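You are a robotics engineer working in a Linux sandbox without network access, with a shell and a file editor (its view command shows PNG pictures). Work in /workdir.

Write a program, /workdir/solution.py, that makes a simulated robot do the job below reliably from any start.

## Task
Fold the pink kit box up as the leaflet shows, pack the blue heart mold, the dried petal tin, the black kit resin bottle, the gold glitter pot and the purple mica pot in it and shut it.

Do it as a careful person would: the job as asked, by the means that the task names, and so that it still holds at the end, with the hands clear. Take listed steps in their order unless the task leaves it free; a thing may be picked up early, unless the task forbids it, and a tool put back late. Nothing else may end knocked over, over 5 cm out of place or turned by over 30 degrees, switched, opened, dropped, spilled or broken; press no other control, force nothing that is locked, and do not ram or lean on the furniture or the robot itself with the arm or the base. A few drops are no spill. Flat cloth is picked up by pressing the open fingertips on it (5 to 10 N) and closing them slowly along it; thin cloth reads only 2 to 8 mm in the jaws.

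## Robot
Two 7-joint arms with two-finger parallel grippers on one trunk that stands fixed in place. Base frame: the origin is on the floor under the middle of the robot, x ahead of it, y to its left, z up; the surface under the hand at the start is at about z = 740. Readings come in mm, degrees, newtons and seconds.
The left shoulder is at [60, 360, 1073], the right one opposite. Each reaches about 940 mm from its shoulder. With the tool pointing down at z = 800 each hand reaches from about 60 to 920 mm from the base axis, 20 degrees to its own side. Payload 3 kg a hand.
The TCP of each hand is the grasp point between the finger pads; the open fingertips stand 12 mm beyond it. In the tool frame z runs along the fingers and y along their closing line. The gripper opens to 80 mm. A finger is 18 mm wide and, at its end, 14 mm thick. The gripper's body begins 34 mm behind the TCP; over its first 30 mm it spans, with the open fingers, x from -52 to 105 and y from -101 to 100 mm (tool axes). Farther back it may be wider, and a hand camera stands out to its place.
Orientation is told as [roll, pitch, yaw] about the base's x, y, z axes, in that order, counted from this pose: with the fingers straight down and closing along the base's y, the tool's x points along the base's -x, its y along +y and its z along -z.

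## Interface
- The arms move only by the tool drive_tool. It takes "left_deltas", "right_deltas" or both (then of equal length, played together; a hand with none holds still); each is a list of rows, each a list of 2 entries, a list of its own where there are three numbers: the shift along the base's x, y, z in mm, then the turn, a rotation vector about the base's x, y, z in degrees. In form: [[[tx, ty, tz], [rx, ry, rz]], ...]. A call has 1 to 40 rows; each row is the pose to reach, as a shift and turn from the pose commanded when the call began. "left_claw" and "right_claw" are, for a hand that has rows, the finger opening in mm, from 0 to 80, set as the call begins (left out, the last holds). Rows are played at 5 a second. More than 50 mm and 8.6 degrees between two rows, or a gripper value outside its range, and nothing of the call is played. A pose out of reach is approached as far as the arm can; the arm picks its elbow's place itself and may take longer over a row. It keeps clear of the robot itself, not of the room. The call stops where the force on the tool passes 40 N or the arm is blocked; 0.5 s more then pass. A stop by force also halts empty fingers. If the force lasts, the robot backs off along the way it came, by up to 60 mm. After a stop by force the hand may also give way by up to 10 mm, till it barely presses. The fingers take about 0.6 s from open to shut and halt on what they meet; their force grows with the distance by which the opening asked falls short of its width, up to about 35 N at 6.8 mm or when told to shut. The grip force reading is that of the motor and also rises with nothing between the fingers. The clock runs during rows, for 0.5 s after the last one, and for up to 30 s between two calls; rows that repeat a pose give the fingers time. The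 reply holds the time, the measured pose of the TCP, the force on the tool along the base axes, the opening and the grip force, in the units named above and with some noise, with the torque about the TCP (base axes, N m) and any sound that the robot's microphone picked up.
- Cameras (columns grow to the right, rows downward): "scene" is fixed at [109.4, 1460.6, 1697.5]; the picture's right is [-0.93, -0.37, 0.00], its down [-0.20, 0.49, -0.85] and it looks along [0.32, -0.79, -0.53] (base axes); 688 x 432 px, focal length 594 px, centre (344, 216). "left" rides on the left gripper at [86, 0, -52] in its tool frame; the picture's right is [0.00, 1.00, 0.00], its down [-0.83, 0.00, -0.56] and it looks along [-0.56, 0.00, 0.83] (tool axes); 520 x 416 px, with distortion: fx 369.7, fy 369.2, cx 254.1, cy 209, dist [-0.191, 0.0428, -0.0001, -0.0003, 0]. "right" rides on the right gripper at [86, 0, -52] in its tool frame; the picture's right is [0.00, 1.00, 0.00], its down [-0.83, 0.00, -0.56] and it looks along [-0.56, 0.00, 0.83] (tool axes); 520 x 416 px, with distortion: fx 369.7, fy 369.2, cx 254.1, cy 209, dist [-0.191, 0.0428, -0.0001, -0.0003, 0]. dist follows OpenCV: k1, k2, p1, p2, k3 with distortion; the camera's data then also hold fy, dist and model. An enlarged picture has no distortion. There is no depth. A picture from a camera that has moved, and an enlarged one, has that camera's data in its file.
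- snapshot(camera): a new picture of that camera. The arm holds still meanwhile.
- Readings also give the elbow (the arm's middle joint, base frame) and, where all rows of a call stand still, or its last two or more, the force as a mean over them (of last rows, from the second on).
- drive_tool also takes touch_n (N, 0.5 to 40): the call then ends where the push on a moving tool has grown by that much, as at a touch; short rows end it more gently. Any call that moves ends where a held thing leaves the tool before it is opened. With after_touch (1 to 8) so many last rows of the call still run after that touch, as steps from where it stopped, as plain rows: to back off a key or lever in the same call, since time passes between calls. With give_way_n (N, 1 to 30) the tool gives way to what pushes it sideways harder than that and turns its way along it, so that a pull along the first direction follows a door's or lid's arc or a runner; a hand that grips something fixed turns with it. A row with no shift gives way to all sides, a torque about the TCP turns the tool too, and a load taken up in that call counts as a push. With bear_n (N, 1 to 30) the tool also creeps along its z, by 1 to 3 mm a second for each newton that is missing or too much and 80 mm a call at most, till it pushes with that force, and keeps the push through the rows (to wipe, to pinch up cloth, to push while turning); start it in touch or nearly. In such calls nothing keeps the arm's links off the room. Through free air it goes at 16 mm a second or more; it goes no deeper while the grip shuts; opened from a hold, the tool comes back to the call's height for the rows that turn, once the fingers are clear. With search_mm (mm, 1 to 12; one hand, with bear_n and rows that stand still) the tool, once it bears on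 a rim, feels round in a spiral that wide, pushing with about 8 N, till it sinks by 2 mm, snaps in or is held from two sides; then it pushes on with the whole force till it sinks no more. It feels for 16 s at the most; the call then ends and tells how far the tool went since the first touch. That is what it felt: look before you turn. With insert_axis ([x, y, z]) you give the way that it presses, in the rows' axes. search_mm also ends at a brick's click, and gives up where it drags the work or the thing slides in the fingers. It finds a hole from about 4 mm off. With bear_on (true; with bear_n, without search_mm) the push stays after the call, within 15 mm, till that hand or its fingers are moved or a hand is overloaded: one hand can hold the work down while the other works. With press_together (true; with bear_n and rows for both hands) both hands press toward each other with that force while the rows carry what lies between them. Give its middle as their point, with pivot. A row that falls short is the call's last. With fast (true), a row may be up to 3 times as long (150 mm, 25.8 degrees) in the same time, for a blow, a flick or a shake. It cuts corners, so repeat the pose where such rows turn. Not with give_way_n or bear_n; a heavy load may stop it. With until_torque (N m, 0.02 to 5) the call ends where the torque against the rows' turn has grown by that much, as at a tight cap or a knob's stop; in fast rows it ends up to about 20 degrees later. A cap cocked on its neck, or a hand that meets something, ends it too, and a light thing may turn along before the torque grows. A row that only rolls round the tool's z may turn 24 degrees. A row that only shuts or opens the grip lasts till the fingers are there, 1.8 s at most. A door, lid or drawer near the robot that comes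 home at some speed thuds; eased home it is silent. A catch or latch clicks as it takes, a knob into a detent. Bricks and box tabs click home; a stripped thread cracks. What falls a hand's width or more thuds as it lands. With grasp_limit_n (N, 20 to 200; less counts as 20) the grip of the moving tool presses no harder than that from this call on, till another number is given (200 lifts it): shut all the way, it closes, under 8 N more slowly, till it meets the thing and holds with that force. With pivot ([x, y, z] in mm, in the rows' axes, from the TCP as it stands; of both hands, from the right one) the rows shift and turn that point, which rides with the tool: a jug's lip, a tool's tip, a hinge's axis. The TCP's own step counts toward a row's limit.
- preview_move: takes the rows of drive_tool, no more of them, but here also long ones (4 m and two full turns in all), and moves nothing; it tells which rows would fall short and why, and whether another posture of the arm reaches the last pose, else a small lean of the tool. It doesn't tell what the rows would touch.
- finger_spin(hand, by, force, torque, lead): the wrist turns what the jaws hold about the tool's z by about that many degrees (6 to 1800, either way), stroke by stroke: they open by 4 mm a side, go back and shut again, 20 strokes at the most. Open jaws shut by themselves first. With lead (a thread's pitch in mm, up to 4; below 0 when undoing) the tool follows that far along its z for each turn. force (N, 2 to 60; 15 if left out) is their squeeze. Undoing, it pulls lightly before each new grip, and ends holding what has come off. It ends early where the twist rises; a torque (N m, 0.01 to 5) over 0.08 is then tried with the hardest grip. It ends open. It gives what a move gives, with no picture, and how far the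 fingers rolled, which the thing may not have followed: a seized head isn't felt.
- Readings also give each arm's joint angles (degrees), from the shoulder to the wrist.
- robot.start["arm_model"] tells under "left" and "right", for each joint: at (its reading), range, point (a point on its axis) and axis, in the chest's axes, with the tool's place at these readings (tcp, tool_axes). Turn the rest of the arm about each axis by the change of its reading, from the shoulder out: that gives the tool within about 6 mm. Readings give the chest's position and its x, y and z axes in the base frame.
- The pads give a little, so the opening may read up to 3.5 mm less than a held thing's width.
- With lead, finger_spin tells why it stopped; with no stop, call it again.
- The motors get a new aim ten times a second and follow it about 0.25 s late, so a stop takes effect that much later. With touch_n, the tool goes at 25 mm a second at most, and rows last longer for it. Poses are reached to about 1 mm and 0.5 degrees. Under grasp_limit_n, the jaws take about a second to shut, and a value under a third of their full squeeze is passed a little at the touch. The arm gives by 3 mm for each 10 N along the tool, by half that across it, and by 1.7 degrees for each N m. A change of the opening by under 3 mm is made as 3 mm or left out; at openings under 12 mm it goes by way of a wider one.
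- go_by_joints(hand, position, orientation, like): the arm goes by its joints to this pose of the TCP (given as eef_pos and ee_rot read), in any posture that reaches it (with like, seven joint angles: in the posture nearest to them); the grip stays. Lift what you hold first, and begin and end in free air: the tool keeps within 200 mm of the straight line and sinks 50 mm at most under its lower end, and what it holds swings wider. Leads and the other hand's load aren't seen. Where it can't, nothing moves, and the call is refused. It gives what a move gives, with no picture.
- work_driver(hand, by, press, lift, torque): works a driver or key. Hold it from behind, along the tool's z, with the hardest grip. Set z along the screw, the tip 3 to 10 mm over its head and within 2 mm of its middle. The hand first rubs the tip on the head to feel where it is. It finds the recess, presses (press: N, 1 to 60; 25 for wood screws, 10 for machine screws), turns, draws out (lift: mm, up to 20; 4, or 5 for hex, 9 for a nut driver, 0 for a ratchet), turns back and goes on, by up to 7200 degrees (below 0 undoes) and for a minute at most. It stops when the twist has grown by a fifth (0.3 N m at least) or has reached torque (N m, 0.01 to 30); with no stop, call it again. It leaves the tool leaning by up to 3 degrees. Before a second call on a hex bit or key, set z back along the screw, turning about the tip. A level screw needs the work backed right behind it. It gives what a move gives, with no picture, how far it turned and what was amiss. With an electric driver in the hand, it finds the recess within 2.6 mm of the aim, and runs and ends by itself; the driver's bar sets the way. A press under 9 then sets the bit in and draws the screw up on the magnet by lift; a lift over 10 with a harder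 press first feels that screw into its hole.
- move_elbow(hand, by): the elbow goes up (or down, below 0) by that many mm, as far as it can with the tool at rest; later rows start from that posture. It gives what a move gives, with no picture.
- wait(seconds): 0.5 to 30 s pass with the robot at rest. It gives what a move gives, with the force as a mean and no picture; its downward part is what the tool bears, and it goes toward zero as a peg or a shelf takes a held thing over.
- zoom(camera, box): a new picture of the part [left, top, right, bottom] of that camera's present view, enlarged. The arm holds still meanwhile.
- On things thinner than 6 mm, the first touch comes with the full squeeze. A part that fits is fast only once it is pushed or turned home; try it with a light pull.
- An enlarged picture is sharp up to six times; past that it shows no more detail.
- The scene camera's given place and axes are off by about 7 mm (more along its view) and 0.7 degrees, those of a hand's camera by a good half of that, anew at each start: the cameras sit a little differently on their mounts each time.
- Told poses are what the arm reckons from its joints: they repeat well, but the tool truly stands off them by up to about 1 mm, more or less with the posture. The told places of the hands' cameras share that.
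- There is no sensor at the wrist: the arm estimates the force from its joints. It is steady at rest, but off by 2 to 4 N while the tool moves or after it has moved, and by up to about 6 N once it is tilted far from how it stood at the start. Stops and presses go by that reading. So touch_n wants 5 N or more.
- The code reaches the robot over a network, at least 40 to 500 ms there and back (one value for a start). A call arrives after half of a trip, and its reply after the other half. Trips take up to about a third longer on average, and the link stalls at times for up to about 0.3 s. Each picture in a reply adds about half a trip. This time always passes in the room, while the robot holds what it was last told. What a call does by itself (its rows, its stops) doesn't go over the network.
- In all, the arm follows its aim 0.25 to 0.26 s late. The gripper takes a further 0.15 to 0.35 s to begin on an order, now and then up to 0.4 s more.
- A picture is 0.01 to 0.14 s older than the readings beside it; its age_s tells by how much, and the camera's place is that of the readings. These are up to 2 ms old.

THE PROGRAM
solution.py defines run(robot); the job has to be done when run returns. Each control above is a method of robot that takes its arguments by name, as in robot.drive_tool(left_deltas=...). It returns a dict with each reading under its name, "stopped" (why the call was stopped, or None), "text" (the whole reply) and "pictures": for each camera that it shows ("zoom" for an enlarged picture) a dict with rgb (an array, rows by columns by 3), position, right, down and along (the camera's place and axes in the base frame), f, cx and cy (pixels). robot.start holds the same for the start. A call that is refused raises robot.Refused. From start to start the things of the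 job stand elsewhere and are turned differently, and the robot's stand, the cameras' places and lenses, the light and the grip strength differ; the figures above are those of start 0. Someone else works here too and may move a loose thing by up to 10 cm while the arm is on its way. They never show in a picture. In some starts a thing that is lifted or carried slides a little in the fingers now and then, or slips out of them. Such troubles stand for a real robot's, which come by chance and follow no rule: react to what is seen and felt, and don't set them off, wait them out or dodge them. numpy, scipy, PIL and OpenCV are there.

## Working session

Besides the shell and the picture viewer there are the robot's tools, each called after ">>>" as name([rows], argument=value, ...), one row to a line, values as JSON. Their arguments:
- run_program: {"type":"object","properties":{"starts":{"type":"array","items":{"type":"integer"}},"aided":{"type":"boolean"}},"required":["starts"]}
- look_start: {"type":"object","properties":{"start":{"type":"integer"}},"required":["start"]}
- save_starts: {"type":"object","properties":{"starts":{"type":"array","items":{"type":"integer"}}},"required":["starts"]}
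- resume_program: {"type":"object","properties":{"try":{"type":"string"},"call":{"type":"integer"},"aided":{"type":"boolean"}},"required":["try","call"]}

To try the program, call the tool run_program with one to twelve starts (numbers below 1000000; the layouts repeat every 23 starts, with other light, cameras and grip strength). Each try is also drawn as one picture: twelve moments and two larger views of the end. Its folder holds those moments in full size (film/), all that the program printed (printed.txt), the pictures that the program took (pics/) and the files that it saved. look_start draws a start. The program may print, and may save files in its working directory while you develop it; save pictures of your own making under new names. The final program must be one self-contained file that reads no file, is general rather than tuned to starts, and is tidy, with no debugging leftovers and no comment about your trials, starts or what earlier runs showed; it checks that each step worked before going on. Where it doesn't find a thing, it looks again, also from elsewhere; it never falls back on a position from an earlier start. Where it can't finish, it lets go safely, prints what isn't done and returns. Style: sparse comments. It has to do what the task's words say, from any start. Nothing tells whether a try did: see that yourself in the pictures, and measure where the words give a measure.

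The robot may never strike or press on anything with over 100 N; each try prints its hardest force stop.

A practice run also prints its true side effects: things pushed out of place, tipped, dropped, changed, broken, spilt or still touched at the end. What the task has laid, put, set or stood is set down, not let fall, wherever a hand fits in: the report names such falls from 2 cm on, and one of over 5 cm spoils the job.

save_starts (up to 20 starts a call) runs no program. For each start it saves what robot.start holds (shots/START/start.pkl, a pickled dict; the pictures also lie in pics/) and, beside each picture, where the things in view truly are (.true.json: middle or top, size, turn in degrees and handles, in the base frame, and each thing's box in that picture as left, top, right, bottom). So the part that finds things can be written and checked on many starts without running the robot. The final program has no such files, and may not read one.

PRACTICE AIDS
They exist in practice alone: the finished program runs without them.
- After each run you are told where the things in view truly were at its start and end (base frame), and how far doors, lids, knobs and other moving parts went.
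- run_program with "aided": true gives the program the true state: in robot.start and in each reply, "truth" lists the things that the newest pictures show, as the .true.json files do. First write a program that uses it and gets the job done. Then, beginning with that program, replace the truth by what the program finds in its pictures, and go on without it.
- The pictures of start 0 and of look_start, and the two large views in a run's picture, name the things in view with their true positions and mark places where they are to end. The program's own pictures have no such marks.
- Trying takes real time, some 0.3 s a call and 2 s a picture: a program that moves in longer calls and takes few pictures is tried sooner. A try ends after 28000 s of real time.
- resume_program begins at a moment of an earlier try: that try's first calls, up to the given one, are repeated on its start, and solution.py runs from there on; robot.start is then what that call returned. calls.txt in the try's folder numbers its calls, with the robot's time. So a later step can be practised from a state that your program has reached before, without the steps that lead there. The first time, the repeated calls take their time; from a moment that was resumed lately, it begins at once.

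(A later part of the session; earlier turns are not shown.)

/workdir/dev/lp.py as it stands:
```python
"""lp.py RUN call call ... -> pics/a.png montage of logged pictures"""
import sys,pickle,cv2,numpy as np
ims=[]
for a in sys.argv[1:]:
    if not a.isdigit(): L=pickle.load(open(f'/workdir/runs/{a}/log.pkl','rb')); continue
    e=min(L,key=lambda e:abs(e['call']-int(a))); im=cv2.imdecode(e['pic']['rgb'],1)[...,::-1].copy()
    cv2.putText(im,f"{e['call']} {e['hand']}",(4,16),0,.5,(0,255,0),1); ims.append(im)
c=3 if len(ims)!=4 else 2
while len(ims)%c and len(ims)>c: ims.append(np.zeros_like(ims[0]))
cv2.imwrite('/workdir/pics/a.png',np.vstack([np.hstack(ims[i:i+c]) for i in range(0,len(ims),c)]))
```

>>> run_program(starts=[93,94,95,97,99,101,102,105], aided=true)

```text
start 93: the program ran to its end; ended at 1191 s after 441 calls; force stops 2, the hardest at 40 N; side effects: kit resin was dropped, not set down; kit glitter was dropped, not set down; black kit resin bottle was let fall 6 cm into its place; gold glitter pot was let fall 6 cm into its place; picture: runs/070_start93/film.png
truly, at the start (base frame, mm): pink kit box middle [666.0, 219.0, 741.0], turned -22.0 degrees; blue heart mold middle [776.0, -189.0, 757.0], turned -96.0 degrees; pink kit box inside top [667.0, 221.0, 743.0], turned -22.0 degrees; dried petal tin middle [646.0, -187.0, 757.0], turned -88.0 degrees; black kit resin bottle middle [772.0, -104.0, 758.0], turned -87.0 degrees; gold glitter pot middle [682.0, -102.0, 759.0], turned -81.0 degrees; purple mica pot middle [597.0, -107.0, 759.0], turned -99.0 degrees; pink kit box left front ear middle [514.0, 160.0, 741.0], turned to -0.0 degrees (shut 90.0, open 0.0); pink kit box left side middle [557.0, 264.0,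 741.0], turned to 0.0 degrees (shut 90.0, open 0.0); pink kit box front wall middle [623.0, 114.0, 741.0], turned to -0.0 degrees (shut 90.0, open 0.0); pink kit box wall top middle [612.0, 87.0, 741.0], turned to -0.0 degrees (shut 90.0, open 0.0); pink kit box inner wall middle [601.0, 59.0, 741.0], turned to -0.0 degrees (shut 90.0, open 0.0); kit goods board middle [687.0, -145.0, 744.0], turned -91.0 degrees; pink kit box left back ear middle [600.0, 368.0, 741.0], turned to 0.0 degrees (shut 90.0, open 0.0); pink kit box back wall middle [709.0, 324.0, 741.0], turned to -0.0 degrees (shut 90.0, open 0.0); pink kit box right front ear middle [733.0, 70.0, 741.0], turned to -0.0 degrees (shut 90.0, open 0.0)
truly, at the end (base frame, mm): pink kit box middle [611.0, 87.0, 741.0], turned -7.0 degrees; black kit resin bottle middle [701.0, -34.0, 750.0], turned -90.0 degrees; pink kit box wall top middle [601.0, 4.0, 794.0], turned to 93.8 degrees (shut 90.0, open 0.0); pink kit box front wall middle [600.0, 1.0, 768.0], turned to 89.5 degrees (shut 90.0, open 0.0); pink kit box lid flap middle [602.0, 13.0, 770.0], turned to 86.6 degrees (shut 90.0, open 0.0); pink kit box inner wall middle [601.0, 8.0, 768.0], turned to 85.4 degrees (shut 90.0, open 0.0); pink kit box back wall middle [621.0, 174.0, 768.0], turned to 87.7 degrees (shut 90.0, open 0.0); pink kit box left lid wing middle [527.0, 101.0, 773.0], turned to 96.6 degrees (shut 90.0, open 0.0); pink kit box left side middle [520.0, 98.0, 768.0], turned to 90.1 degrees (shut 90.0, open 0.0); pink kit box lid middle [612.0, 94.0, 793.0], turned to 93.2 degrees (shut 90.0, open 0.0); kit goods board middle [687.0, -145.0, 744.0], turned -91.0 degrees; pink kit box right side middle [701.0, 77.0, 768.0], turned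 to 90.1 degrees (shut 90.0, open 0.0)
truly, parts that move: pink kit box left front ear turns from 90 (shut) to 0 (open) degrees: -0 at the start, -75.2 to 157.2 on the way, 89.6 at the end; pink kit box left side turns from 90 (shut) to 0 (open) degrees: 0 at the start, 0 to 160.1 on the way, 90.1 at the end; pink kit box front wall turns from 90 (shut) to 0 (open) degrees: -0 at the start, -0 to 90.5 on the way, 89.5 at the end; pink kit box wall top turns from 90 (shut) to 0 (open) degrees: -0 at the start, -0 to 132.8 on the way, 93.8 at the end; pink kit box inner wall turns from 90 (shut) to 0 (open) degrees: -0 at the start, -0.6 to 108.4 on the way, 85.4 at the end; pink kit box left back ear turns from 90 (shut) to 0 (open) degrees: 0 at the start, -75.1 to 172 on the way, 89.5 at the end; pink kit box back wall turns from 90 (shut) to 0 (open) degrees: -0 at the start, -0.5 to 90.5 on the way, 87.7 at the end; pink kit box right front ear turns from 90 (shut) to 0 (open) degrees: -0 at the start, -74.9 to 156.4 on the way, 89.6 at the end
Stopped while raising a side wall: stopped in row 5 (right hand): the force on the tool passed its limit at 40 N (the readings are from after the stop); the commanded pose is now the measured one
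Not done: packing the black kit resin bottle, which is hemmed in
Not done: packing the purple mica pot

start 94: the program ran to its end; ended at 1228 s after 495 calls; force stops 0; side effects: dried petal tin was let fall 3 cm into its place; gold glitter pot was let fall 4 cm into its place; picture: runs/070_start94/film.png
truly, at the start (base frame, mm): pink kit box middle [679.0, 169.0, 741.0], turned 17.0 degrees; blue heart mold middle [778.0, -195.0, 757.0], turned -102.0 degrees; pink kit box inside top [679.0, 171.0, 743.0], turned 17.0 degrees; dried petal tin middle [649.0, -179.0, 757.0], turned -94.0 degrees; black kit resin bottle middle [784.0, -111.0, 758.0], turned -93.0 degrees; gold glitter pot middle [694.0, -99.0, 759.0], turned -87.0 degrees; purple mica pot middle [609.0, -94.0, 759.0], turned -105.0 degrees; pink kit box left side middle [566.0, 134.0, 741.0], turned to 0.0 degrees (shut 90.0, open 0.0); pink kit box left back ear middle [533.0, 242.0, 741.0], turned to 0.0 degrees (shut 90.0, open 0.0); kit goods board middle [694.0, -141.0, 744.0], turned -97.0 degrees; pink kit box left front ear middle [600.0, 27.0, 741.0], turned to -0.0 degrees (shut 90.0, open 0.0); pink kit box back wall middle [646.0, 277.0, 741.0], turned to -0.0 degrees (shut 90.0, open 0.0); pink kit box left lid wing middle [510.0, 352.0, 741.0], turned to 0.0 degrees (shut 90.0, open 0.0); pink kit box front wall middle [713.0, 61.0, 741.0], turned to -0.0 degrees (shut 90.0, open 0.0); pink kit box wall top middle [721.0, 32.0, 741.0], turned to -0.0 degrees (shut 90.0, open 0.0); pink kit box lid middle [614.0, 381.0, 741.0], turned to 0.0 degrees (shut 90.0, open 0.0)
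truly, at the end (base frame, mm): pink kit box middle [612.0, 79.0, 741.0], turned -7.0 degrees; pink kit box wall top middle [601.0, -4.0, 794.0], turned to 92.8 degrees (shut 90.0, open 0.0); pink kit box front wall middle [601.0, -7.0, 768.0], turned to 89.5 degrees (shut 90.0, open 0.0); pink kit box lid flap middle [603.0, 4.0, 771.0], turned to 86.5 degrees (shut 90.0, open 0.0); pink kit box inner wall middle [602.0, -1.0, 768.0], turned to 87.0 degrees (shut 90.0, open 0.0); pink kit box back wall middle [623.0, 166.0, 768.0], turned to 87.6 degrees (shut 90.0, open 0.0); pink kit box left lid wing middle [528.0, 93.0, 773.0], turned to 95.4 degrees (shut 90.0, open 0.0); pink kit box left side middle [521.0, 90.0, 768.0], turned to 89.5 degrees (shut 90.0, open 0.0); pink kit box lid middle [613.0, 86.0, 794.0], turned to 92.7 degrees (shut 90.0, open 0.0); kit goods board middle [694.0, -141.0, 744.0], turned -97.0 degrees; pink kit box right lid wing middle [700.0, 71.0, 773.0], turned to 88.0 degrees (shut 90.0, open 0.0); pink kit box right side middle [703.0, 67.0, 768.0], turned to 89.6 degrees (shut 90.0, open 0.0)
truly, parts that move: pink kit box left side turns from 90 (shut) to 0 (open) degrees: 0 at the start, 0 to 159.2 on the way, 89.5 at the end; pink kit box left back ear turns from 90 (shut) to 0 (open) degrees: 0 at the start, -72.2 to 172 on the way, 89.5 at the end; pink kit box left front ear turns from 90 (shut) to 0 (open) degrees: -0 at the start, -72.3 to 157 on the way, 89.6 at the end; pink kit box back wall turns from 90 (shut) to 0 (open) degrees: -0 at the start, -0.5 to 90.5 on the way, 87.6 at the end; pink kit box left lid wing turns from 90 (shut) to 0 (open) degrees: 0 at the start, 0 to 172 on the way, 95.4 at the end; pink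 kit box front wall turns from 90 (shut) to 0 (open) degrees: -0 at the start, -0 to 90.5 on the way, 89.5 at the end; pink kit box wall top turns from 90 (shut) to 0 (open) degrees: -0 at the start, -0 to 130.5 on the way, 92.8 at the end; pink kit box lid turns from 90 (shut) to 0 (open) degrees: 0 at the start, -1.1 to 92.7 on the way, 92.7 at the end
Stopped while packing the blue heart mold: row 1 steps farther than a row can; nothing moved
Not done: packing the blue heart mold
Not done: packing the dried petal tin
Not done: packing the gold glitter pot

start 95: the program ran to its end; ended at 970 s after 392 calls; force stops 0; side effects: none; picture: runs/070_start95/film.png
truly, at the start (base frame, mm): pink kit box middle [605.0, 142.0, 741.0], turned 5.0 degrees; blue heart mold middle [798.0, -180.0, 757.0], turned -86.0 degrees; pink kit box inside top [605.0, 144.0, 743.0], turned 5.0 degrees; dried petal tin middle [670.0, -201.0, 757.0], turned -78.0 degrees; black kit resin bottle middle [779.0, -97.0, 758.0], turned -77.0 degrees; gold glitter pot middle [691.0, -112.0, 759.0], turned -71.0 degrees; purple mica pot middle [608.0, -132.0, 759.0], turned -89.0 degrees; pink kit box left back ear middle [477.0, 243.0, 741.0], turned to 0.0 degrees (shut 90.0, open 0.0); pink kit box left side middle [487.0, 131.0, 741.0], turned to -0.0 degrees (shut 90.0, open 0.0); pink kit box back wall middle [595.0, 255.0, 741.0], turned to -0.0 degrees (shut 90.0, open 0.0); pink kit box left lid wing middle [477.0, 356.0, 741.0], turned to 0.0 degrees (shut 90.0, open 0.0); pink kit box lid middle [585.0, 363.0, 741.0], turned to 0.0 degrees (shut 90.0, open 0.0); pink kit box left front ear middle [498.0, 19.0, 741.0], turned to -0.0 degrees (shut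 90.0, open 0.0); pink kit box front wall middle [616.0, 30.0, 741.0], turned to -0.0 degrees (shut 90.0, open 0.0); pink kit box right back ear middle [712.0, 265.0, 741.0], turned to 0.0 degrees (shut 90.0, open 0.0); pink kit box right side middle [723.0, 153.0, 741.0], turned to 0.0 degrees (shut 90.0, open 0.0)
truly, at the end (base frame, mm): pink kit box middle [605.0, 85.0, 741.0], turned -8.0 degrees; pink kit box wall top middle [593.0, 2.0, 794.0], turned to 92.6 degrees (shut 90.0, open 0.0); pink kit box front wall middle [593.0, -1.0, 768.0], turned to 89.5 degrees (shut 90.0, open 0.0); pink kit box lid flap middle [594.0, 10.0, 771.0], turned to 86.9 degrees (shut 90.0, open 0.0); pink kit box inner wall middle [594.0, 6.0, 768.0], turned to 86.6 degrees (shut 90.0, open 0.0); pink kit box back wall middle [618.0, 171.0, 768.0], turned to 87.7 degrees (shut 90.0, open 0.0); pink kit box left lid wing middle [522.0, 101.0, 773.0], turned to 95.5 degrees (shut 90.0, open 0.0); pink kit box lid middle [606.0, 92.0, 794.0], turned to 92.8 degrees (shut 90.0, open 0.0); pink kit box left side middle [515.0, 98.0, 768.0], turned to 89.5 degrees (shut 90.0, open 0.0); pink kit box right lid wing middle [690.0, 76.0, 773.0], turned to 96.0 degrees (shut 90.0, open 0.0); kit goods board middle [703.0, -152.0, 744.0], turned -81.0 degrees; pink kit box right side middle [696.0, 71.0, 768.0], turned to 89.5 degrees (shut 90.0, open 0.0)
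truly, parts that move: pink kit box left back ear turns from 90 (shut) to 0 (open) degrees: 0 at the start, -74.3 to 170.5 on the way, 89.5 at the end; pink kit box left side turns from 90 (shut) to 0 (open) degrees: -0 at the start, -0 to 159.8 on the way, 89.5 at the end; pink kit box back wall turns from 90 (shut) to 0 (open) degrees: -0 at the start, -0.6 to 90.5 on the way, 87.7 at the end; pink kit box left lid wing turns from 90 (shut) to 0 (open) degrees: 0 at the start, 0 to 172 on the way, 95.5 at the end; pink kit box lid turns from 90 (shut) to 0 (open) degrees: 0 at the start, -0.9 to 92.8 on the way, 92.8 at the end; pink kit box left front ear turns from 90 (shut) to 0 (open) degrees: -0 at the start, -74.3 to 157.1 on the way, 89.6 at the end; pink kit box front wall turns from 90 (shut) to 0 (open) degrees: -0 at the start, -0 to 90.5 on the way, 89.5 at the end; pink kit box right back ear turns from 90 (shut) to 0 (open) degrees: 0 at the start, -74.2 to 171.6 on the way, 89.5 at the end

start 97: the program ran to its end; ended at 1235 s after 540 calls; force stops 0; side effects: kit petals was dropped, not set down; kit resin was dropped, not set down; kit glitter was dropped, not set down; dried petal tin was let fall 5 cm into its place; black kit resin bottle was let fall 5 cm into its place; gold glitter pot was let fall 6 cm into its place; picture: runs/070_start97/film.png
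truly, at the start (base frame, mm): pink kit box middle [640.0, 183.0, 741.0], turned -6.0 degrees; blue heart mold middle [793.0, -162.0, 757.0], turned -76.0 degrees; pink kit box inside top [640.0, 184.0, 743.0], turned -6.0 degrees; dried petal tin middle [671.0, -206.0, 757.0], turned -68.0 degrees; black kit resin bottle middle [760.0, -84.0, 758.0], turned -67.0 degrees; gold glitter pot middle [675.0, -114.0, 759.0], turned -61.0 degrees; purple mica pot middle [597.0, -148.0, 759.0], turned -79.0 degrees; pink kit box front wall middle [627.0, 70.0, 741.0], turned to -0.0 degrees (shut 90.0, open 0.0); pink kit box left side middle [522.0, 196.0, 741.0], turned to 0.0 degrees (shut 90.0, open 0.0); pink kit box left front ear middle [510.0, 84.0, 741.0], turned to -0.0 degrees (shut 90.0, open 0.0); pink kit box wall top middle [624.0, 40.0, 741.0], turned to -0.0 degrees (shut 90.0, open 0.0); pink kit box inner wall middle [621.0, 11.0, 741.0], turned to -0.0 degrees (shut 90.0, open 0.0); pink kit box back wall middle [652.0, 295.0, 741.0], turned to -0.0 degrees (shut 90.0, open 0.0); pink kit box right side middle [757.0, 170.0, 741.0], turned to 0.0 degrees (shut 90.0, open 0.0); pink kit box left back ear middle [535.0, 307.0, 741.0], turned to 0.0 degrees (shut 90.0, open 0.0); pink kit box right front ear middle [745.0, 58.0, 741.0], turned to -0.0 degrees (shut 90.0, open 0.0)
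truly, at the end (base frame, mm): pink kit box middle [608.0, 84.0, 741.0], turned -7.0 degrees; dried petal tin middle [568.0, -41.0, 749.0], turned 120.0 degrees; pink kit box wall top middle [597.0, 1.0, 794.0], turned to 93.6 degrees (shut 90.0, open 0.0); pink kit box front wall middle [597.0, -3.0, 768.0], turned to 89.5 degrees (shut 90.0, open 0.0); pink kit box lid flap middle [598.0, 9.0, 772.0], turned to 87.1 degrees (shut 90.0, open 0.0); pink kit box inner wall middle [598.0, 4.0, 768.0], turned to 85.6 degrees (shut 90.0, open 0.0); pink kit box back wall middle [619.0, 171.0, 768.0], turned to 87.6 degrees (shut 90.0, open 0.0); pink kit box left lid wing middle [524.0, 98.0, 773.0], turned to 94.7 degrees (shut 90.0, open 0.0); pink kit box left side middle [517.0, 95.0, 768.0], turned to 89.6 degrees (shut 90.0, open 0.0); pink kit box lid middle [609.0, 91.0, 794.0], turned to 92.6 degrees (shut 90.0, open 0.0); kit goods board middle [694.0, -152.0, 744.0], turned -71.0 degrees; pink kit box right lid wing middle [695.0, 76.0, 773.0], turned to 88.0 degrees (shut 90.0, open 0.0); pink kit box right side middle [699.0, 72.0, 768.0], turned to 89.6 degrees (shut 90.0, open 0.0)
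truly, parts that move: pink kit box front wall turns from 90 (shut) to 0 (open) degrees: -0 at the start, -0 to 90.5 on the way, 89.5 at the end; pink kit box left side turns from 90 (shut) to 0 (open) degrees: 0 at the start, 0 to 160 on the way, 89.6 at the end; pink kit box left front ear turns from 90 (shut) to 0 (open) degrees: -0 at the start, -74.7 to 157.9 on the way, 89.6 at the end; pink kit box wall top turns from 90 (shut) to 0 (open) degrees: -0 at the start, -0 to 132.3 on the way, 93.6 at the end; pink kit box inner wall turns from 90 (shut) to 0 (open) degrees: -0 at the start, -0 to 107.6 on the way, 85.6 at the end; pink kit box back wall turns from 90 (shut) to 0 (open) degrees: -0 at the start, -0.2 to 90.5 on the way, 87.6 at the end; pink kit box right side turns from 90 (shut) to 0 (open) degrees: 0 at the start, 0 to 159.9 on the way, 89.6 at the end; pink kit box left back ear turns from 90 (shut) to 0 (open) degrees: 0 at the start, -74.6 to 171.6 on the way, 89.5 at the end
Not done: packing the dried petal tin
Not done: packing the black kit resin bottle
Not done: packing the purple mica pot

start 99: the program ran to its end; ended at 916 s after 400 calls; force stops 0; side effects: kit petals was dropped, not set down; kit mold was dropped, not set down; blue heart mold was let fall 6 cm into its place; dried petal tin was let fall 7 cm into its place; gold glitter pot was let fall 4 cm into its place; picture: runs/070_start99/film.png
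truly, at the start (base frame, mm): pink kit box middle [624.0, 202.0, 741.0], turned 15.0 degrees; blue heart mold middle [760.0, -177.0, 757.0], turned -88.0 degrees; pink kit box inside top [624.0, 204.0, 743.0], turned 15.0 degrees; dried petal tin middle [631.0, -192.0, 757.0], turned -80.0 degrees; black kit resin bottle middle [745.0, -93.0, 758.0], turned -79.0 degrees; gold glitter pot middle [656.0, -104.0, 759.0], turned -73.0 degrees; purple mica pot middle [572.0, -119.0, 759.0], turned -91.0 degrees; pink kit box back wall middle [595.0, 312.0, 741.0], turned to -0.0 degrees (shut 90.0, open 0.0); kit goods board middle [665.0, -145.0, 744.0], turned -83.0 degrees; pink kit box lid middle [567.0, 416.0, 741.0], turned to -0.0 degrees (shut 90.0, open 0.0); pink kit box right back ear middle [709.0, 342.0, 741.0], turned to 0.0 degrees (shut 90.0, open 0.0); pink kit box left back ear middle [481.0, 281.0, 741.0], turned to 0.0 degrees (shut 90.0, open 0.0); pink kit box right lid wing middle [670.0, 447.0, 741.0], turned to 0.0 degrees (shut 90.0, open 0.0); pink kit box right side middle [738.0, 233.0, 741.0], turned to -0.0 degrees (shut 90.0, open 0.0); pink kit box left lid wing middle [462.0, 392.0, 741.0], turned to 0.0 degrees (shut 90.0, open 0.0); pink kit box left side middle [510.0, 172.0, 741.0], turned to 0.0 degrees (shut 90.0, open 0.0)
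truly, at the end (base frame, mm): pink kit box middle [601.0, 75.0, 741.0], turned -2.0 degrees; dried petal tin middle [614.0, -39.0, 749.0], turned -91.0 degrees; gold glitter pot middle [675.0, -40.0, 751.0], turned -126.0 degrees; pink kit box wall top middle [598.0, -9.0, 794.0], turned to 92.0 degrees (shut 90.0, open 0.0); pink kit box front wall middle [598.0, -12.0, 768.0], turned to 89.5 degrees (shut 90.0, open 0.0); pink kit box lid flap middle [598.0, 0.0, 772.0], turned to 87.1 degrees (shut 90.0, open 0.0); pink kit box inner wall middle [598.0, -5.0, 768.0], turned to 87.2 degrees (shut 90.0, open 0.0); pink kit box back wall middle [604.0, 163.0, 768.0], turned to 87.6 degrees (shut 90.0, open 0.0); pink kit box left lid wing middle [516.0, 82.0, 774.0], turned to 94.4 degrees (shut 90.0, open 0.0); pink kit box left side middle [509.0, 78.0, 768.0], turned to 89.4 degrees (shut 90.0, open 0.0); pink kit box lid middle [601.0, 82.0, 794.0], turned to 92.6 degrees (shut 90.0, open 0.0); kit goods board middle [666.0, -150.0, 744.0], turned -84.0 degrees; pink kit box right lid wing middle [686.0, 76.0, 774.0], turned to 95.3 degrees (shut 90.0, open 0.0); pink kit box right side middle [693.0, 72.0, 768.0], turned to 89.4 degrees (shut 90.0, open 0.0); kit box leaflet middle [997.0, 186.0, 873.0], turned -97.0 degrees
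truly, parts that move: pink kit box back wall turns from 90 (shut) to 0 (open) degrees: -0 at the start, -0.3 to 90.5 on the way, 87.6 at the end; pink kit box lid turns from 90 (shut) to 0 (open) degrees: -0 at the start, -1.3 to 92.6 on the way, 92.6 at the end; pink kit box right back ear turns from 90 (shut) to 0 (open) degrees: 0 at the start, -73 to 169.6 on the way, 89.5 at the end; pink kit box left back ear turns from 90 (shut) to 0 (open) degrees: 0 at the start, -74 to 172 on the way, 89.5 at the end; pink kit box right lid wing turns from 90 (shut) to 0 (open) degrees: 0 at the start, 0 to 172 on the way, 95.3 at the end; pink kit box right side turns from 90 (shut) to 0 (open) degrees: -0 at the start, -0 to 159.4 on the way, 89.4 at the end; pink kit box left lid wing turns from 90 (shut) to 0 (open) degrees: 0 at the start, 0 to 172 on the way, 94.4 at the end; pink kit box left side turns from 90 (shut) to 0 (open) degrees: 0 at the start, 0 to 159.8 on the way, 89.4 at the end
Not done: packing the dried petal tin, which is hemmed in
Not done: packing the gold glitter pot

start 101: the program ran to its end; ended at 1026 s after 432 calls; force stops 0; side effects: kit petals was dropped, not set down; dried petal tin was let fall 5 cm into its place; picture: runs/070_start101/film.png
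truly, at the start (base frame, mm): pink kit box middle [670.0, 193.0, 741.0], turned 31.0 degrees; blue heart mold middle [800.0, -147.0, 757.0], turned -68.0 degrees; pink kit box inside top [669.0, 195.0, 743.0], turned 31.0 degrees; dried petal tin middle [685.0, -206.0, 757.0], turned -60.0 degrees; black kit resin bottle middle [757.0, -74.0, 758.0], turned -59.0 degrees; gold glitter pot middle [677.0, -115.0, 759.0], turned -53.0 degrees; purple mica pot middle [604.0, -159.0, 759.0], turned -71.0 degrees; pink kit box left back ear middle [511.0, 229.0, 741.0], turned to 0.0 degrees (shut 90.0, open 0.0); pink kit box left side middle [569.0, 133.0, 741.0], turned to 0.0 degrees (shut 90.0, open 0.0); pink kit box back wall middle [612.0, 291.0, 741.0], turned to -0.0 degrees (shut 90.0, open 0.0); kit goods board middle [700.0, -150.0, 744.0], turned -63.0 degrees; pink kit box left lid wing middle [463.0, 331.0, 741.0], turned to 0.0 degrees (shut 90.0, open 0.0); pink kit box lid middle [557.0, 383.0, 741.0], turned to -0.0 degrees (shut 90.0, open 0.0); pink kit box left front ear middle [627.0, 36.0, 741.0], turned to -0.0 degrees (shut 90.0, open 0.0); pink kit box front wall middle [728.0, 96.0, 741.0], turned to -0.0 degrees (shut 90.0, open 0.0); pink kit box right back ear middle [714.0, 350.0, 741.0], turned to 0.0 degrees (shut 90.0, open 0.0)
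truly, at the end (base frame, mm): pink kit box middle [607.0, 81.0, 741.0], turned -8.0 degrees; dried petal tin middle [613.0, -50.0, 760.0], turned -124.0 degrees; pink kit box wall top middle [596.0, -1.0, 794.0], turned to 94.5 degrees (shut 90.0, open 0.0); pink kit box front wall middle [596.0, -5.0, 768.0], turned to 89.5 degrees (shut 90.0, open 0.0); pink kit box lid flap middle [597.0, 7.0, 773.0], turned to 87.4 degrees (shut 90.0, open 0.0); pink kit box inner wall middle [597.0, 2.0, 768.0], turned to 84.7 degrees (shut 90.0, open 0.0); pink kit box back wall middle [619.0, 168.0, 768.0], turned to 87.6 degrees (shut 90.0, open 0.0); pink kit box left lid wing middle [523.0, 96.0, 774.0], turned to 94.7 degrees (shut 90.0, open 0.0); pink kit box left side middle [516.0, 93.0, 768.0], turned to 89.7 degrees (shut 90.0, open 0.0); pink kit box lid middle [608.0, 88.0, 795.0], turned to 92.3 degrees (shut 90.0, open 0.0); pink kit box right lid wing middle [692.0, 74.0, 774.0], turned to 95.5 degrees (shut 90.0, open 0.0); kit goods board middle [700.0, -151.0, 744.0], turned -63.0 degrees; pink kit box right side middle [698.0, 69.0, 768.0], turned to 89.9 degrees (shut 90.0, open 0.0)
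truly, parts that move: pink kit box left back ear turns from 90 (shut) to 0 (open) degrees: 0 at the start, -71.3 to 171.7 on the way, 89.5 at the end; pink kit box left side turns from 90 (shut) to 0 (open) degrees: 0 at the start, 0 to 159 on the way, 89.7 at the end; pink kit box back wall turns from 90 (shut) to 0 (open) degrees: -0 at the start, -0.3 to 90.5 on the way, 87.6 at the end; pink kit box left lid wing turns from 90 (shut) to 0 (open) degrees: 0 at the start, 0 to 172 on the way, 94.7 at the end; pink kit box lid turns from 90 (shut) to 0 (open) degrees: -0 at the start, -0.9 to 92.3 on the way, 92.3 at the end; pink kit box left front ear turns from 90 (shut) to 0 (open) degrees: -0 at the start, -71.4 to 156.8 on the way, 89.6 at the end; pink kit box front wall turns from 90 (shut) to 0 (open) degrees: -0 at the start, -0 to 90.5 on the way, 89.5 at the end; pink kit box right back ear turns from 90 (shut) to 0 (open) degrees: 0 at the start, -73.9 to 171.2 on the way, 89.5 at the end
Not done: packing the dried petal tin

start 102: the program ran to its end; ended at 1147 s after 461 calls; force stops 0; side effects: kit mold was dropped, not set down; blue heart mold was let fall 7 cm into its place; black kit resin bottle was let fall 4 cm into its place; gold glitter pot was let fall 4 cm into its place; picture: runs/070_start102/film.png
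truly, at the start (base frame, mm): pink kit box middle [637.0, 213.0, 741.0], turned 0.0 degrees; blue heart mold middle [782.0, -201.0, 757.0], turned -103.0 degrees; pink kit box inside top [637.0, 215.0, 743.0], turned 0.0 degrees; dried petal tin middle [654.0, -182.0, 757.0], turned -95.0 degrees; black kit resin bottle middle [790.0, -116.0, 758.0], turned -94.0 degrees; gold glitter pot middle [701.0, -103.0, 759.0], turned -88.0 degrees; purple mica pot middle [616.0, -97.0, 759.0], turned -106.0 degrees; pink kit box left side middle [519.0, 214.0, 741.0], turned to 0.0 degrees (shut 90.0, open 0.0); pink kit box left front ear middle [519.0, 101.0, 741.0], turned to -0.0 degrees (shut 90.0, open 0.0); pink kit box left back ear middle [519.0, 326.0, 741.0], turned to 0.0 degrees (shut 90.0, open 0.0); pink kit box front wall middle [637.0, 100.0, 741.0], turned to -0.0 degrees (shut 90.0, open 0.0); pink kit box wall top middle [637.0, 70.0, 741.0], turned to -0.0 degrees (shut 90.0, open 0.0); pink kit box back wall middle [637.0, 327.0, 741.0], turned to -0.0 degrees (shut 90.0, open 0.0); kit goods board middle [700.0, -146.0, 744.0], turned -98.0 degrees; pink kit box inner wall middle [636.0, 41.0, 741.0], turned to -0.0 degrees (shut 90.0, open 0.0); pink kit box right side middle [755.0, 213.0, 741.0], turned to 0.0 degrees (shut 90.0, open 0.0)
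truly, at the end (base frame, mm): pink kit box middle [604.0, 82.0, 741.0], turned -8.0 degrees; blue heart mold middle [717.0, -11.0, 749.0], turned -27.0 degrees; black kit resin bottle middle [675.0, -64.0, 758.0], turned -67.0 degrees; gold glitter pot middle [685.0, -72.0, 779.0], turned -70.0 degrees; pink kit box wall top middle [592.0, -1.0, 794.0], turned to 94.0 degrees (shut 90.0, open 0.0); pink kit box front wall middle [591.0, -4.0, 768.0], turned to 89.5 degrees (shut 90.0, open 0.0); pink kit box lid flap middle [593.0, 7.0, 770.0], turned to 86.7 degrees (shut 90.0, open 0.0); pink kit box inner wall middle [592.0, 3.0, 768.0], turned to 85.2 degrees (shut 90.0, open 0.0); pink kit box back wall middle [617.0, 168.0, 768.0], turned to 87.7 degrees (shut 90.0, open 0.0); pink kit box left lid wing middle [520.0, 98.0, 773.0], turned to 95.5 degrees (shut 90.0, open 0.0); pink kit box lid middle [605.0, 89.0, 793.0], turned to 93.1 degrees (shut 90.0, open 0.0); pink kit box left side middle [513.0, 95.0, 768.0], turned to 89.7 degrees (shut 90.0, open 0.0); kit goods board middle [700.0, -146.0, 744.0], turned -98.0 degrees; pink kit box right side middle [695.0, 68.0, 768.0], turned to 89.7 degrees (shut 90.0, open 0.0)
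truly, parts that move: pink kit box left side turns from 90 (shut) to 0 (open) degrees: 0 at the start, 0 to 160 on the way, 89.7 at the end; pink kit box left front ear turns from 90 (shut) to 0 (open) degrees: -0 at the start, -74.9 to 155.7 on the way, 89.6 at the end; pink kit box left back ear turns from 90 (shut) to 0 (open) degrees: 0 at the start, -74.9 to 172 on the way, 89.5 at the end; pink kit box front wall turns from 90 (shut) to 0 (open) degrees: -0 at the start, -0 to 90.5 on the way, 89.5 at the end; pink kit box wall top turns from 90 (shut) to 0 (open) degrees: -0 at the start, -0 to 134 on the way, 94 at the end; pink kit box back wall turns from 90 (shut) to 0 (open) degrees: -0 at the start, -0.3 to 90.5 on the way, 87.7 at the end; pink kit box inner wall turns from 90 (shut) to 0 (open) degrees: -0 at the start, -0.7 to 97.5 on the way, 85.2 at the end; pink kit box right side turns from 90 (shut) to 0 (open) degrees: 0 at the start, 0 to 159.8 on the way, 89.7 at the end
Not done: packing the blue heart mold, which is hemmed in
Not done: packing the black kit resin bottle
Not done: packing the purple mica pot

start 105: the program ran to its end; ended at 1161 s after 476 calls; force stops 0; side effects: kit mold was dropped, not set down; kit glitter was dropped, not set down; blue heart mold was let fall 5 cm into its place; gold glitter pot was let fall 6 cm into its place; picture: runs/070_start105/film.png
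truly, at the start (base frame, mm): pink kit box middle [593.0, 173.0, 741.0], turned 4.0 degrees; blue heart mold middle [779.0, -196.0, 757.0], turned -93.0 degrees; pink kit box inside top [593.0, 175.0, 743.0], turned 4.0 degrees; dried petal tin middle [649.0, -200.0, 757.0], turned -85.0 degrees; black kit resin bottle middle [772.0, -111.0, 758.0], turned -84.0 degrees; gold glitter pot middle [682.0, -114.0, 759.0], turned -78.0 degrees; purple mica pot middle [597.0, -123.0, 759.0], turned -96.0 degrees; pink kit box left back ear middle [467.0, 276.0, 741.0], turned to 0.0 degrees (shut 90.0, open 0.0); pink kit box left side middle [476.0, 164.0, 741.0], turned to -0.0 degrees (shut 90.0, open 0.0); pink kit box back wall middle [585.0, 286.0, 741.0], turned to -0.0 degrees (shut 90.0, open 0.0); kit goods board middle [688.0, -156.0, 744.0], turned -88.0 degrees; pink kit box left lid wing middle [469.0, 389.0, 741.0], turned to 0.0 degrees (shut 90.0, open 0.0); pink kit box lid middle [576.0, 394.0, 741.0], turned to 0.0 degrees (shut 90.0, open 0.0); pink kit box inner wall middle [607.0, 1.0, 741.0], turned to -0.0 degrees (shut 90.0, open 0.0); pink kit box left front ear middle [484.0, 52.0, 741.0], turned to -0.0 degrees (shut 90.0, open 0.0); pink kit box front wall middle [602.0, 60.0, 741.0], turned to -0.0 degrees (shut 90.0, open 0.0)
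truly, at the end (base frame, mm): pink kit box middle [608.0, 95.0, 741.0], turned -3.0 degrees; blue heart mold middle [690.0, -29.0, 764.0], turned 16.0 degrees; black kit resin bottle middle [700.0, -37.0, 798.0], turned -116.0 degrees; gold glitter pot middle [562.0, -23.0, 751.0], turned -54.0 degrees; pink kit box wall top middle [603.0, 11.0, 794.0], turned to 91.8 degrees (shut 90.0, open 0.0); pink kit box front wall middle [603.0, 8.0, 768.0], turned to 89.5 degrees (shut 90.0, open 0.0); pink kit box lid flap middle [603.0, 20.0, 770.0], turned to 86.7 degrees (shut 90.0, open 0.0); pink kit box inner wall middle [603.0, 15.0, 768.0], turned to 87.4 degrees (shut 90.0, open 0.0); pink kit box back wall middle [613.0, 182.0, 768.0], turned to 87.7 degrees (shut 90.0, open 0.0); pink kit box left lid wing middle [523.0, 104.0, 773.0], turned to 95.3 degrees (shut 90.0, open 0.0); pink kit box left side middle [516.0, 100.0, 768.0], turned to 89.4 degrees (shut 90.0, open 0.0); pink kit box lid middle [608.0, 102.0, 793.0], turned to 93.1 degrees (shut 90.0, open 0.0); kit goods board middle [688.0, -156.0, 744.0], turned -88.0 degrees; pink kit box right side middle [700.0, 89.0, 768.0], turned to 89.4 degrees (shut 90.0, open 0.0); kit box leaflet middle [1016.0, 233.0, 873.0], turned -81.0 degrees
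truly, parts that move: pink kit box left back ear turns from 90 (shut) to 0 (open) degrees: 0 at the start, -75 to 172 on the way, 89.5 at the end; pink kit box left side turns from 90 (shut) to 0 (open) degrees: -0 at the start, -0 to 160 on the way, 89.4 at the end; pink kit box back wall turns from 90 (shut) to 0 (open) degrees: -0 at the start, -0.5 to 90.5 on the way, 87.7 at the end; pink kit box left lid wing turns from 90 (shut) to 0 (open) degrees: 0 at the start, 0 to 172 on the way, 95.3 at the end; pink kit box lid turns from 90 (shut) to 0 (open) degrees: 0 at the start, -1.1 to 93.1 on the way, 93.1 at the end; pink kit box inner wall turns from 90 (shut) to 0 (open) degrees: -0 at the start, -1.1 to 104.6 on the way, 87.4 at the end; pink kit box left front ear turns from 90 (shut) to 0 (open) degrees: -0 at the start, -75 to 157.8 on the way, 89.6 at the end; pink kit box front wall turns from 90 (shut) to 0 (open) degrees: -0 at the start, -0 to 90.5 on the way, 89.5 at the end
Not done: packing the blue heart mold
Not done: packing the black kit resin bottle
Not done: packing the gold glitter pot
Not done: packing the purple mica pot
```

```bash
cd /workdir; for r in runs/070_*; do echo $r; grep -h DROP $r/out.txt | sed 's/DROP//; s/black kit //; s/\.//g' ; done
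```

```text
runs/070_start101
#199  blue heart mold from [ 117 -108] to [ 118 -109   16] tilt 16
#232  dried petal tin from [ 55 -48] to [  23 -130   20] tilt 90
#289  resin bottle from [ 56 -59] to [ 158 -113   18] tilt 180
#334  gold glitter pot from [  66 -134] to [  85 -168   19] tilt 0
#365  purple mica pot from [  -8 -125] to [ -44 -116   11] tilt 180
runs/070_start102
#197  blue heart mold from [  97 -113] to [120 -80   9] tilt 0
#250  dried petal tin from [36 15] to [ 41 -13  12] tilt 0
#279  resin bottle from [ 53 -62] to [  88 -137   18] tilt 180
#310  gold glitter pot from [  85 -124] to [  99 -144   39] tilt 0
#351  purple mica pot from [   9 -137] to [  20 -160   19] tilt 0
runs/070_start105
#208  blue heart mold from [ 75 -82] to [ 103 -103   24] tilt 90
#231  dried petal tin from [  63 -133] to [  75 -211   39] tilt 0
#272  resin bottle from [ 57 -66] to [ 112 -109   58] tilt 0
#347  purple mica pot from [ -13 -106] to [  -4 -130   11] tilt 0
#422  gold glitter pot from [ 42 -78] to [ -25 -115   11] tilt 180
runs/070_start93
#208  blue heart mold from [ 58 -65] to [  70 -142   17] tilt 180
#239  dried petal tin from [ 42 -38] to [  50 -151   17] tilt 180
#287  resin bottle from [ 52 -66] to [ 107 -107   10] tilt 0
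#310  gold glitter pot from [-36  48] to [-15  14  14] tilt 0
#339  purple mica pot from [ -10 -125] to [  -6 -120   20] tilt 86
runs/070_start94
#207  blue heart mold from [ 33 -31] to [ 61 -17  12] tilt 180
#236  dried petal tin from [39 -7] to [ 36 -39  30] tilt 0
#267  resin bottle from [ 125 -114] to [ 172 -148   18] tilt 0
#304  gold glitter pot from [ 40 -38] to [ 72 -59  31] tilt 59
#366  purple mica pot from [  9 -88] to [  20 -148   19] tilt 0
runs/070_start95
#201  blue heart mold from [ 98 -99] to [144 -71   9] tilt 0
#234  dried petal tin from [  66 -104] to [  75 -149   17] tilt 0
#254  resin bottle from [ 128 -108] to [ 188 -149   18] tilt 0
#304  gold glitter pot from [-36  48] to [-16  65  14] tilt 180
#333  purple mica pot from [-18 -85] to [  -9 -110   11] tilt 0
runs/070_start97
#210  blue heart mold from [ 161 -165] to [ 194 -195   17] tilt 0
#243  dried petal tin from [ 57 -78] to [ -21 -128    9] tilt 180
#297  resin bottle from [ 11 -31] to [ 47 -42  31] tilt 0
#340  gold glitter pot from [-26  30] to [-11   1  22] tilt 30
#399  purple mica pot from [ -10 -130] to [   1 -162   15] tilt 13
runs/070_start99
#198  blue heart mold from [ 33 -31] to [ 58 -19  12] tilt 180
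#227  dried petal tin from [ 42 -75] to [  28 -121   13] tilt 12
#249  resin bottle from [  93 -107] to [ 134 -159   18] tilt 0
#286  gold glitter pot from [  33 -101] to [  82 -110   11] tilt 0
#327  purple mica pot from [-29 -84] to [ -78 -118   11] tilt 180
```

```bash
cd /workdir; f(){ awk -v a=$2 -v b=$3 '{n=$1; sub("#","",n)} /^ *#/{c=n+0} c>=a&&c<=b' runs/070_start$1/out.txt | sed -E 's/ (WT|IW|FL|LID|BW)=[-0-9]+(\(true [-0-9]+\))?//g; s/ box [0-9].*//; s/ cpu[0-9]+//; s/, 74[038]\]/]/g' | cut -c1-210; }; echo 101; f 101 232 280; echo 102; f 102 197 235;  echo 97; f 97 243 262; echo 99; f 99 227 240; echo 93; f 93 287 300;  echo 105; f 105 208 222
```

```text
101
#232 DROP dried petal tin from [ 55. -48.] to [  23. -130.   20.] tilt 90
The dried petal tin slipped out of the fingers.
#236 t601 into heart:in[31, -41]e2.3/1 S1T0
#242 search heart:[618, -48]e87.4/-24 S2T0 petal:[614, -47]e3.2/-8 S2T90 resin:[754, -74]e1.5/2 glitter:[676, -116]e0.7 mica:[604, -160]e0.7
#244   look petal:[611, -50]e1.4/-4 S2T90
#246   look petal:-
#249 t629 into heart:in[31, -41]e2.3/0 S1T0
#253 search heart:[618, -49]e88.5/-24 S2T0 petal:[613, -49]e1.7/-7 S2T90 resin:[754, -74]e1.5/2 glitter:[676, -116]e0.7 mica:[604, -160]e0.5
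#255   look petal:[611, -50]e1.4/-5 S2T90
#257   look petal:-
#260 t652 into heart:in[32, -40]e2.0/-2 S1T0
#262 search heart:in[32, -40]e2.0/-2 S1T0 petal:[614, -48]e3.8/-9 S2T90 resin:[754, -74]e1.5/2 glitter:[677, -116]e1.1 mica:[604, -160]e0.5
#264   look petal:[611, -50]e1.0/-5 S2T90
#266   look petal:-
#269 t670 into heart:in[32, -41]e1.7/0 S1T0
#271 search heart:in[32, -41]e1.7/0 S1T0 petal:[611, -50]e1.0/-5 S2T90 resin:[753, -75]e3.2/2 glitter:[675, -116]e1.1 mica:[603, -160]e1.0
#273   look petal:[611, -51]e1.5/-4 S2T90
#275   look petal:-
#278 t688 into heart:in[31, -41]e2.4/1 S1T0
#280   look resin:[756, -76]e1.6/0
102
#197 DROP blue heart mold from [  97. -113.] to [120. -80.   9.] tilt 0
The blue heart mold slipped out of the fingers.
#201 t539 into 
#205 search heart:[716, -20]e7.5/-1 S1T0 petal:[654, -184]e1.6/0 resin:[790, -118]e2.0/-2 glitter:[702, -104]e2.1 mica:[618, -98]e2.7
#207   look heart:[711, -10]e5.4/1 S1T0
#209   look heart:-
#212 t560 into 
#214 search heart:[716, -20]e8.5/-1 S1T0 petal:[654, -184]e1.6/0 resin:[790, -118]e2.5/-2 glitter:[702, -105]e2.5 mica:[618, -98]e2.9
#216   look heart:[710, -10]e5.9/1 S1T0
#218   look heart:-
#221 t576 into 
#223 search heart:[716, -12]e0.5/1 S1T0 petal:[656, -181]e2.2/0 resin:[790, -114]e1.5/1 glitter:[703, -102]e2.1 mica:[618, -97]e2.5
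#225   look heart:[710, -10]e6.0/1 S1T0
#227   look heart:-
#230 t592 into 
#232 search heart:[762, -116]e113.3/23 S2T0 petal:[654, -182]e0.5/-1 resin:[790, -114]e1.5/1 glitter:[700, -103]e1.0 mica:[617, -97]e1.0
#234   look heart:[714, -21]e9.1/-2 S1T0
97
#243 DROP dried petal tin from [ 57. -78.] to [ -21. -128.    9.] tilt 180
The dried petal tin slipped out of the fingers.
#247 t602 into heart:in[30, -29]e3.6/1 S1T0
#255 search heart:in[30, -29]e3.6/1 S1T0 petal:[568, -40]e1.3/0 S1T180 resin:[756, -85]e4.1/3 glitter:[674, -114]e1.1 mica:[596, -148]e1.0
#257   look petal:-
#259 t627 into heart:in[31, -29]e3.0/0 S1T0
99
#227 DROP dried petal tin from [ 42. -75.] to [  28. -121.   13.] tilt 12
The dried petal tin slipped out of the fingers.
#231 t564 into heart:in[30, -28]e2.9/1 S1T180
#235 search heart:in[30, -28]e2.9/1 S1T180 petal:[620, -35]e1.4/-1 S0T12 resin:[744, -94]e0.7/-2 glitter:[656, -103]e1.1 mica:[574, -119]e1.5
#237   look petal:[620, -33]e2.9/2 S0T12
#239   look petal:[621, -33]e3.7/2 S0T12
93
#287 DROP black kit resin bottle from [ 52. -66.] to [ 107. -107.   10.] tilt 0
The black kit resin bottle slipped out of the fingers.
#291 t792 into heart:in[30, -31]e4.5/0 S1T180
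#295 search heart:in[30, -31]e4.5/0 S1T180 petal:[640, -66]e1.5/0 S1T180 resin:[700, -34]e4.3/-2 glitter:[688, -104]e1.6 mica:[597, -107]e0.0
#297   look resin:[699, -29]e2.3/1
#299   look resin:[698, -28]e3.4/0
105
#208 DROP blue heart mold from [ 75. -82.] to [ 103. -103.   24.] tilt 90
The blue heart mold slipped out of the fingers.
#212 t557 into 
#216 search heart:[690, -31]e1.0/-3 S2T90 petal:[650, -199]e1.4/0 resin:[772, -112]e0.7/-2 glitter:[683, -114]e1.1 mica:[598, -122]e1.8
#218   look heart:[691, -29]e1.4/-2 S2T90
#220   look heart:[690, -29]e1.5/-2 S2T90
#222   look petal:[650, -199]e1.4/0
```

```bash
cd /workdir; python3 dev/lp.py 070_start101 244 246 070_start102 207 209 070_start97 255 257; grep -n -B3 -A3 "row 1 steps" runs/070_start94/out.txt | cut -c1-200
```

```text
92-#440   look heart:[890, 86, 740]e254.0/9 S2T180 cpu0
93-   #441 !! pick:1072<pack:1098 right hand out of reach, approached as far as the arm can: row 1 (row 1: the arm is stretched; short by 8.0 mm and 2.0 degrees)
94-   #442 !! pick:1073<pack:1098 right hand out of reach, approached as far as the arm can: row 2 (row 2: the arm is stretched; short by 6.0 mm and 1.0 degrees)
95:   #442 REFUSED pick:1073<pack:1098 row 1 steps farther than a row can; nothing moved
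96:Stopped while packing the blue heart mold: row 1 steps farther than a row can; nothing moved
97-#445 t1100 into petal:in[44, -40]e11.7/1 resin:in[-39, 8]e1.0/2 mica:in[16, 54]e1.9 WT=83(true 92) IW=96(true 87) box 609,82,-7.9 err -0.8,-0.5,0.0 q0.82 j3 -9 6 cpu1
98-   #446 !! pick:1066<pack:1098 right hand out of reach, approached as far as the arm can: row 8 (row 8: the arm is stretched; short by 23.0 mm and 7.0 degrees)
99-#447   look heart:- cpu2
```

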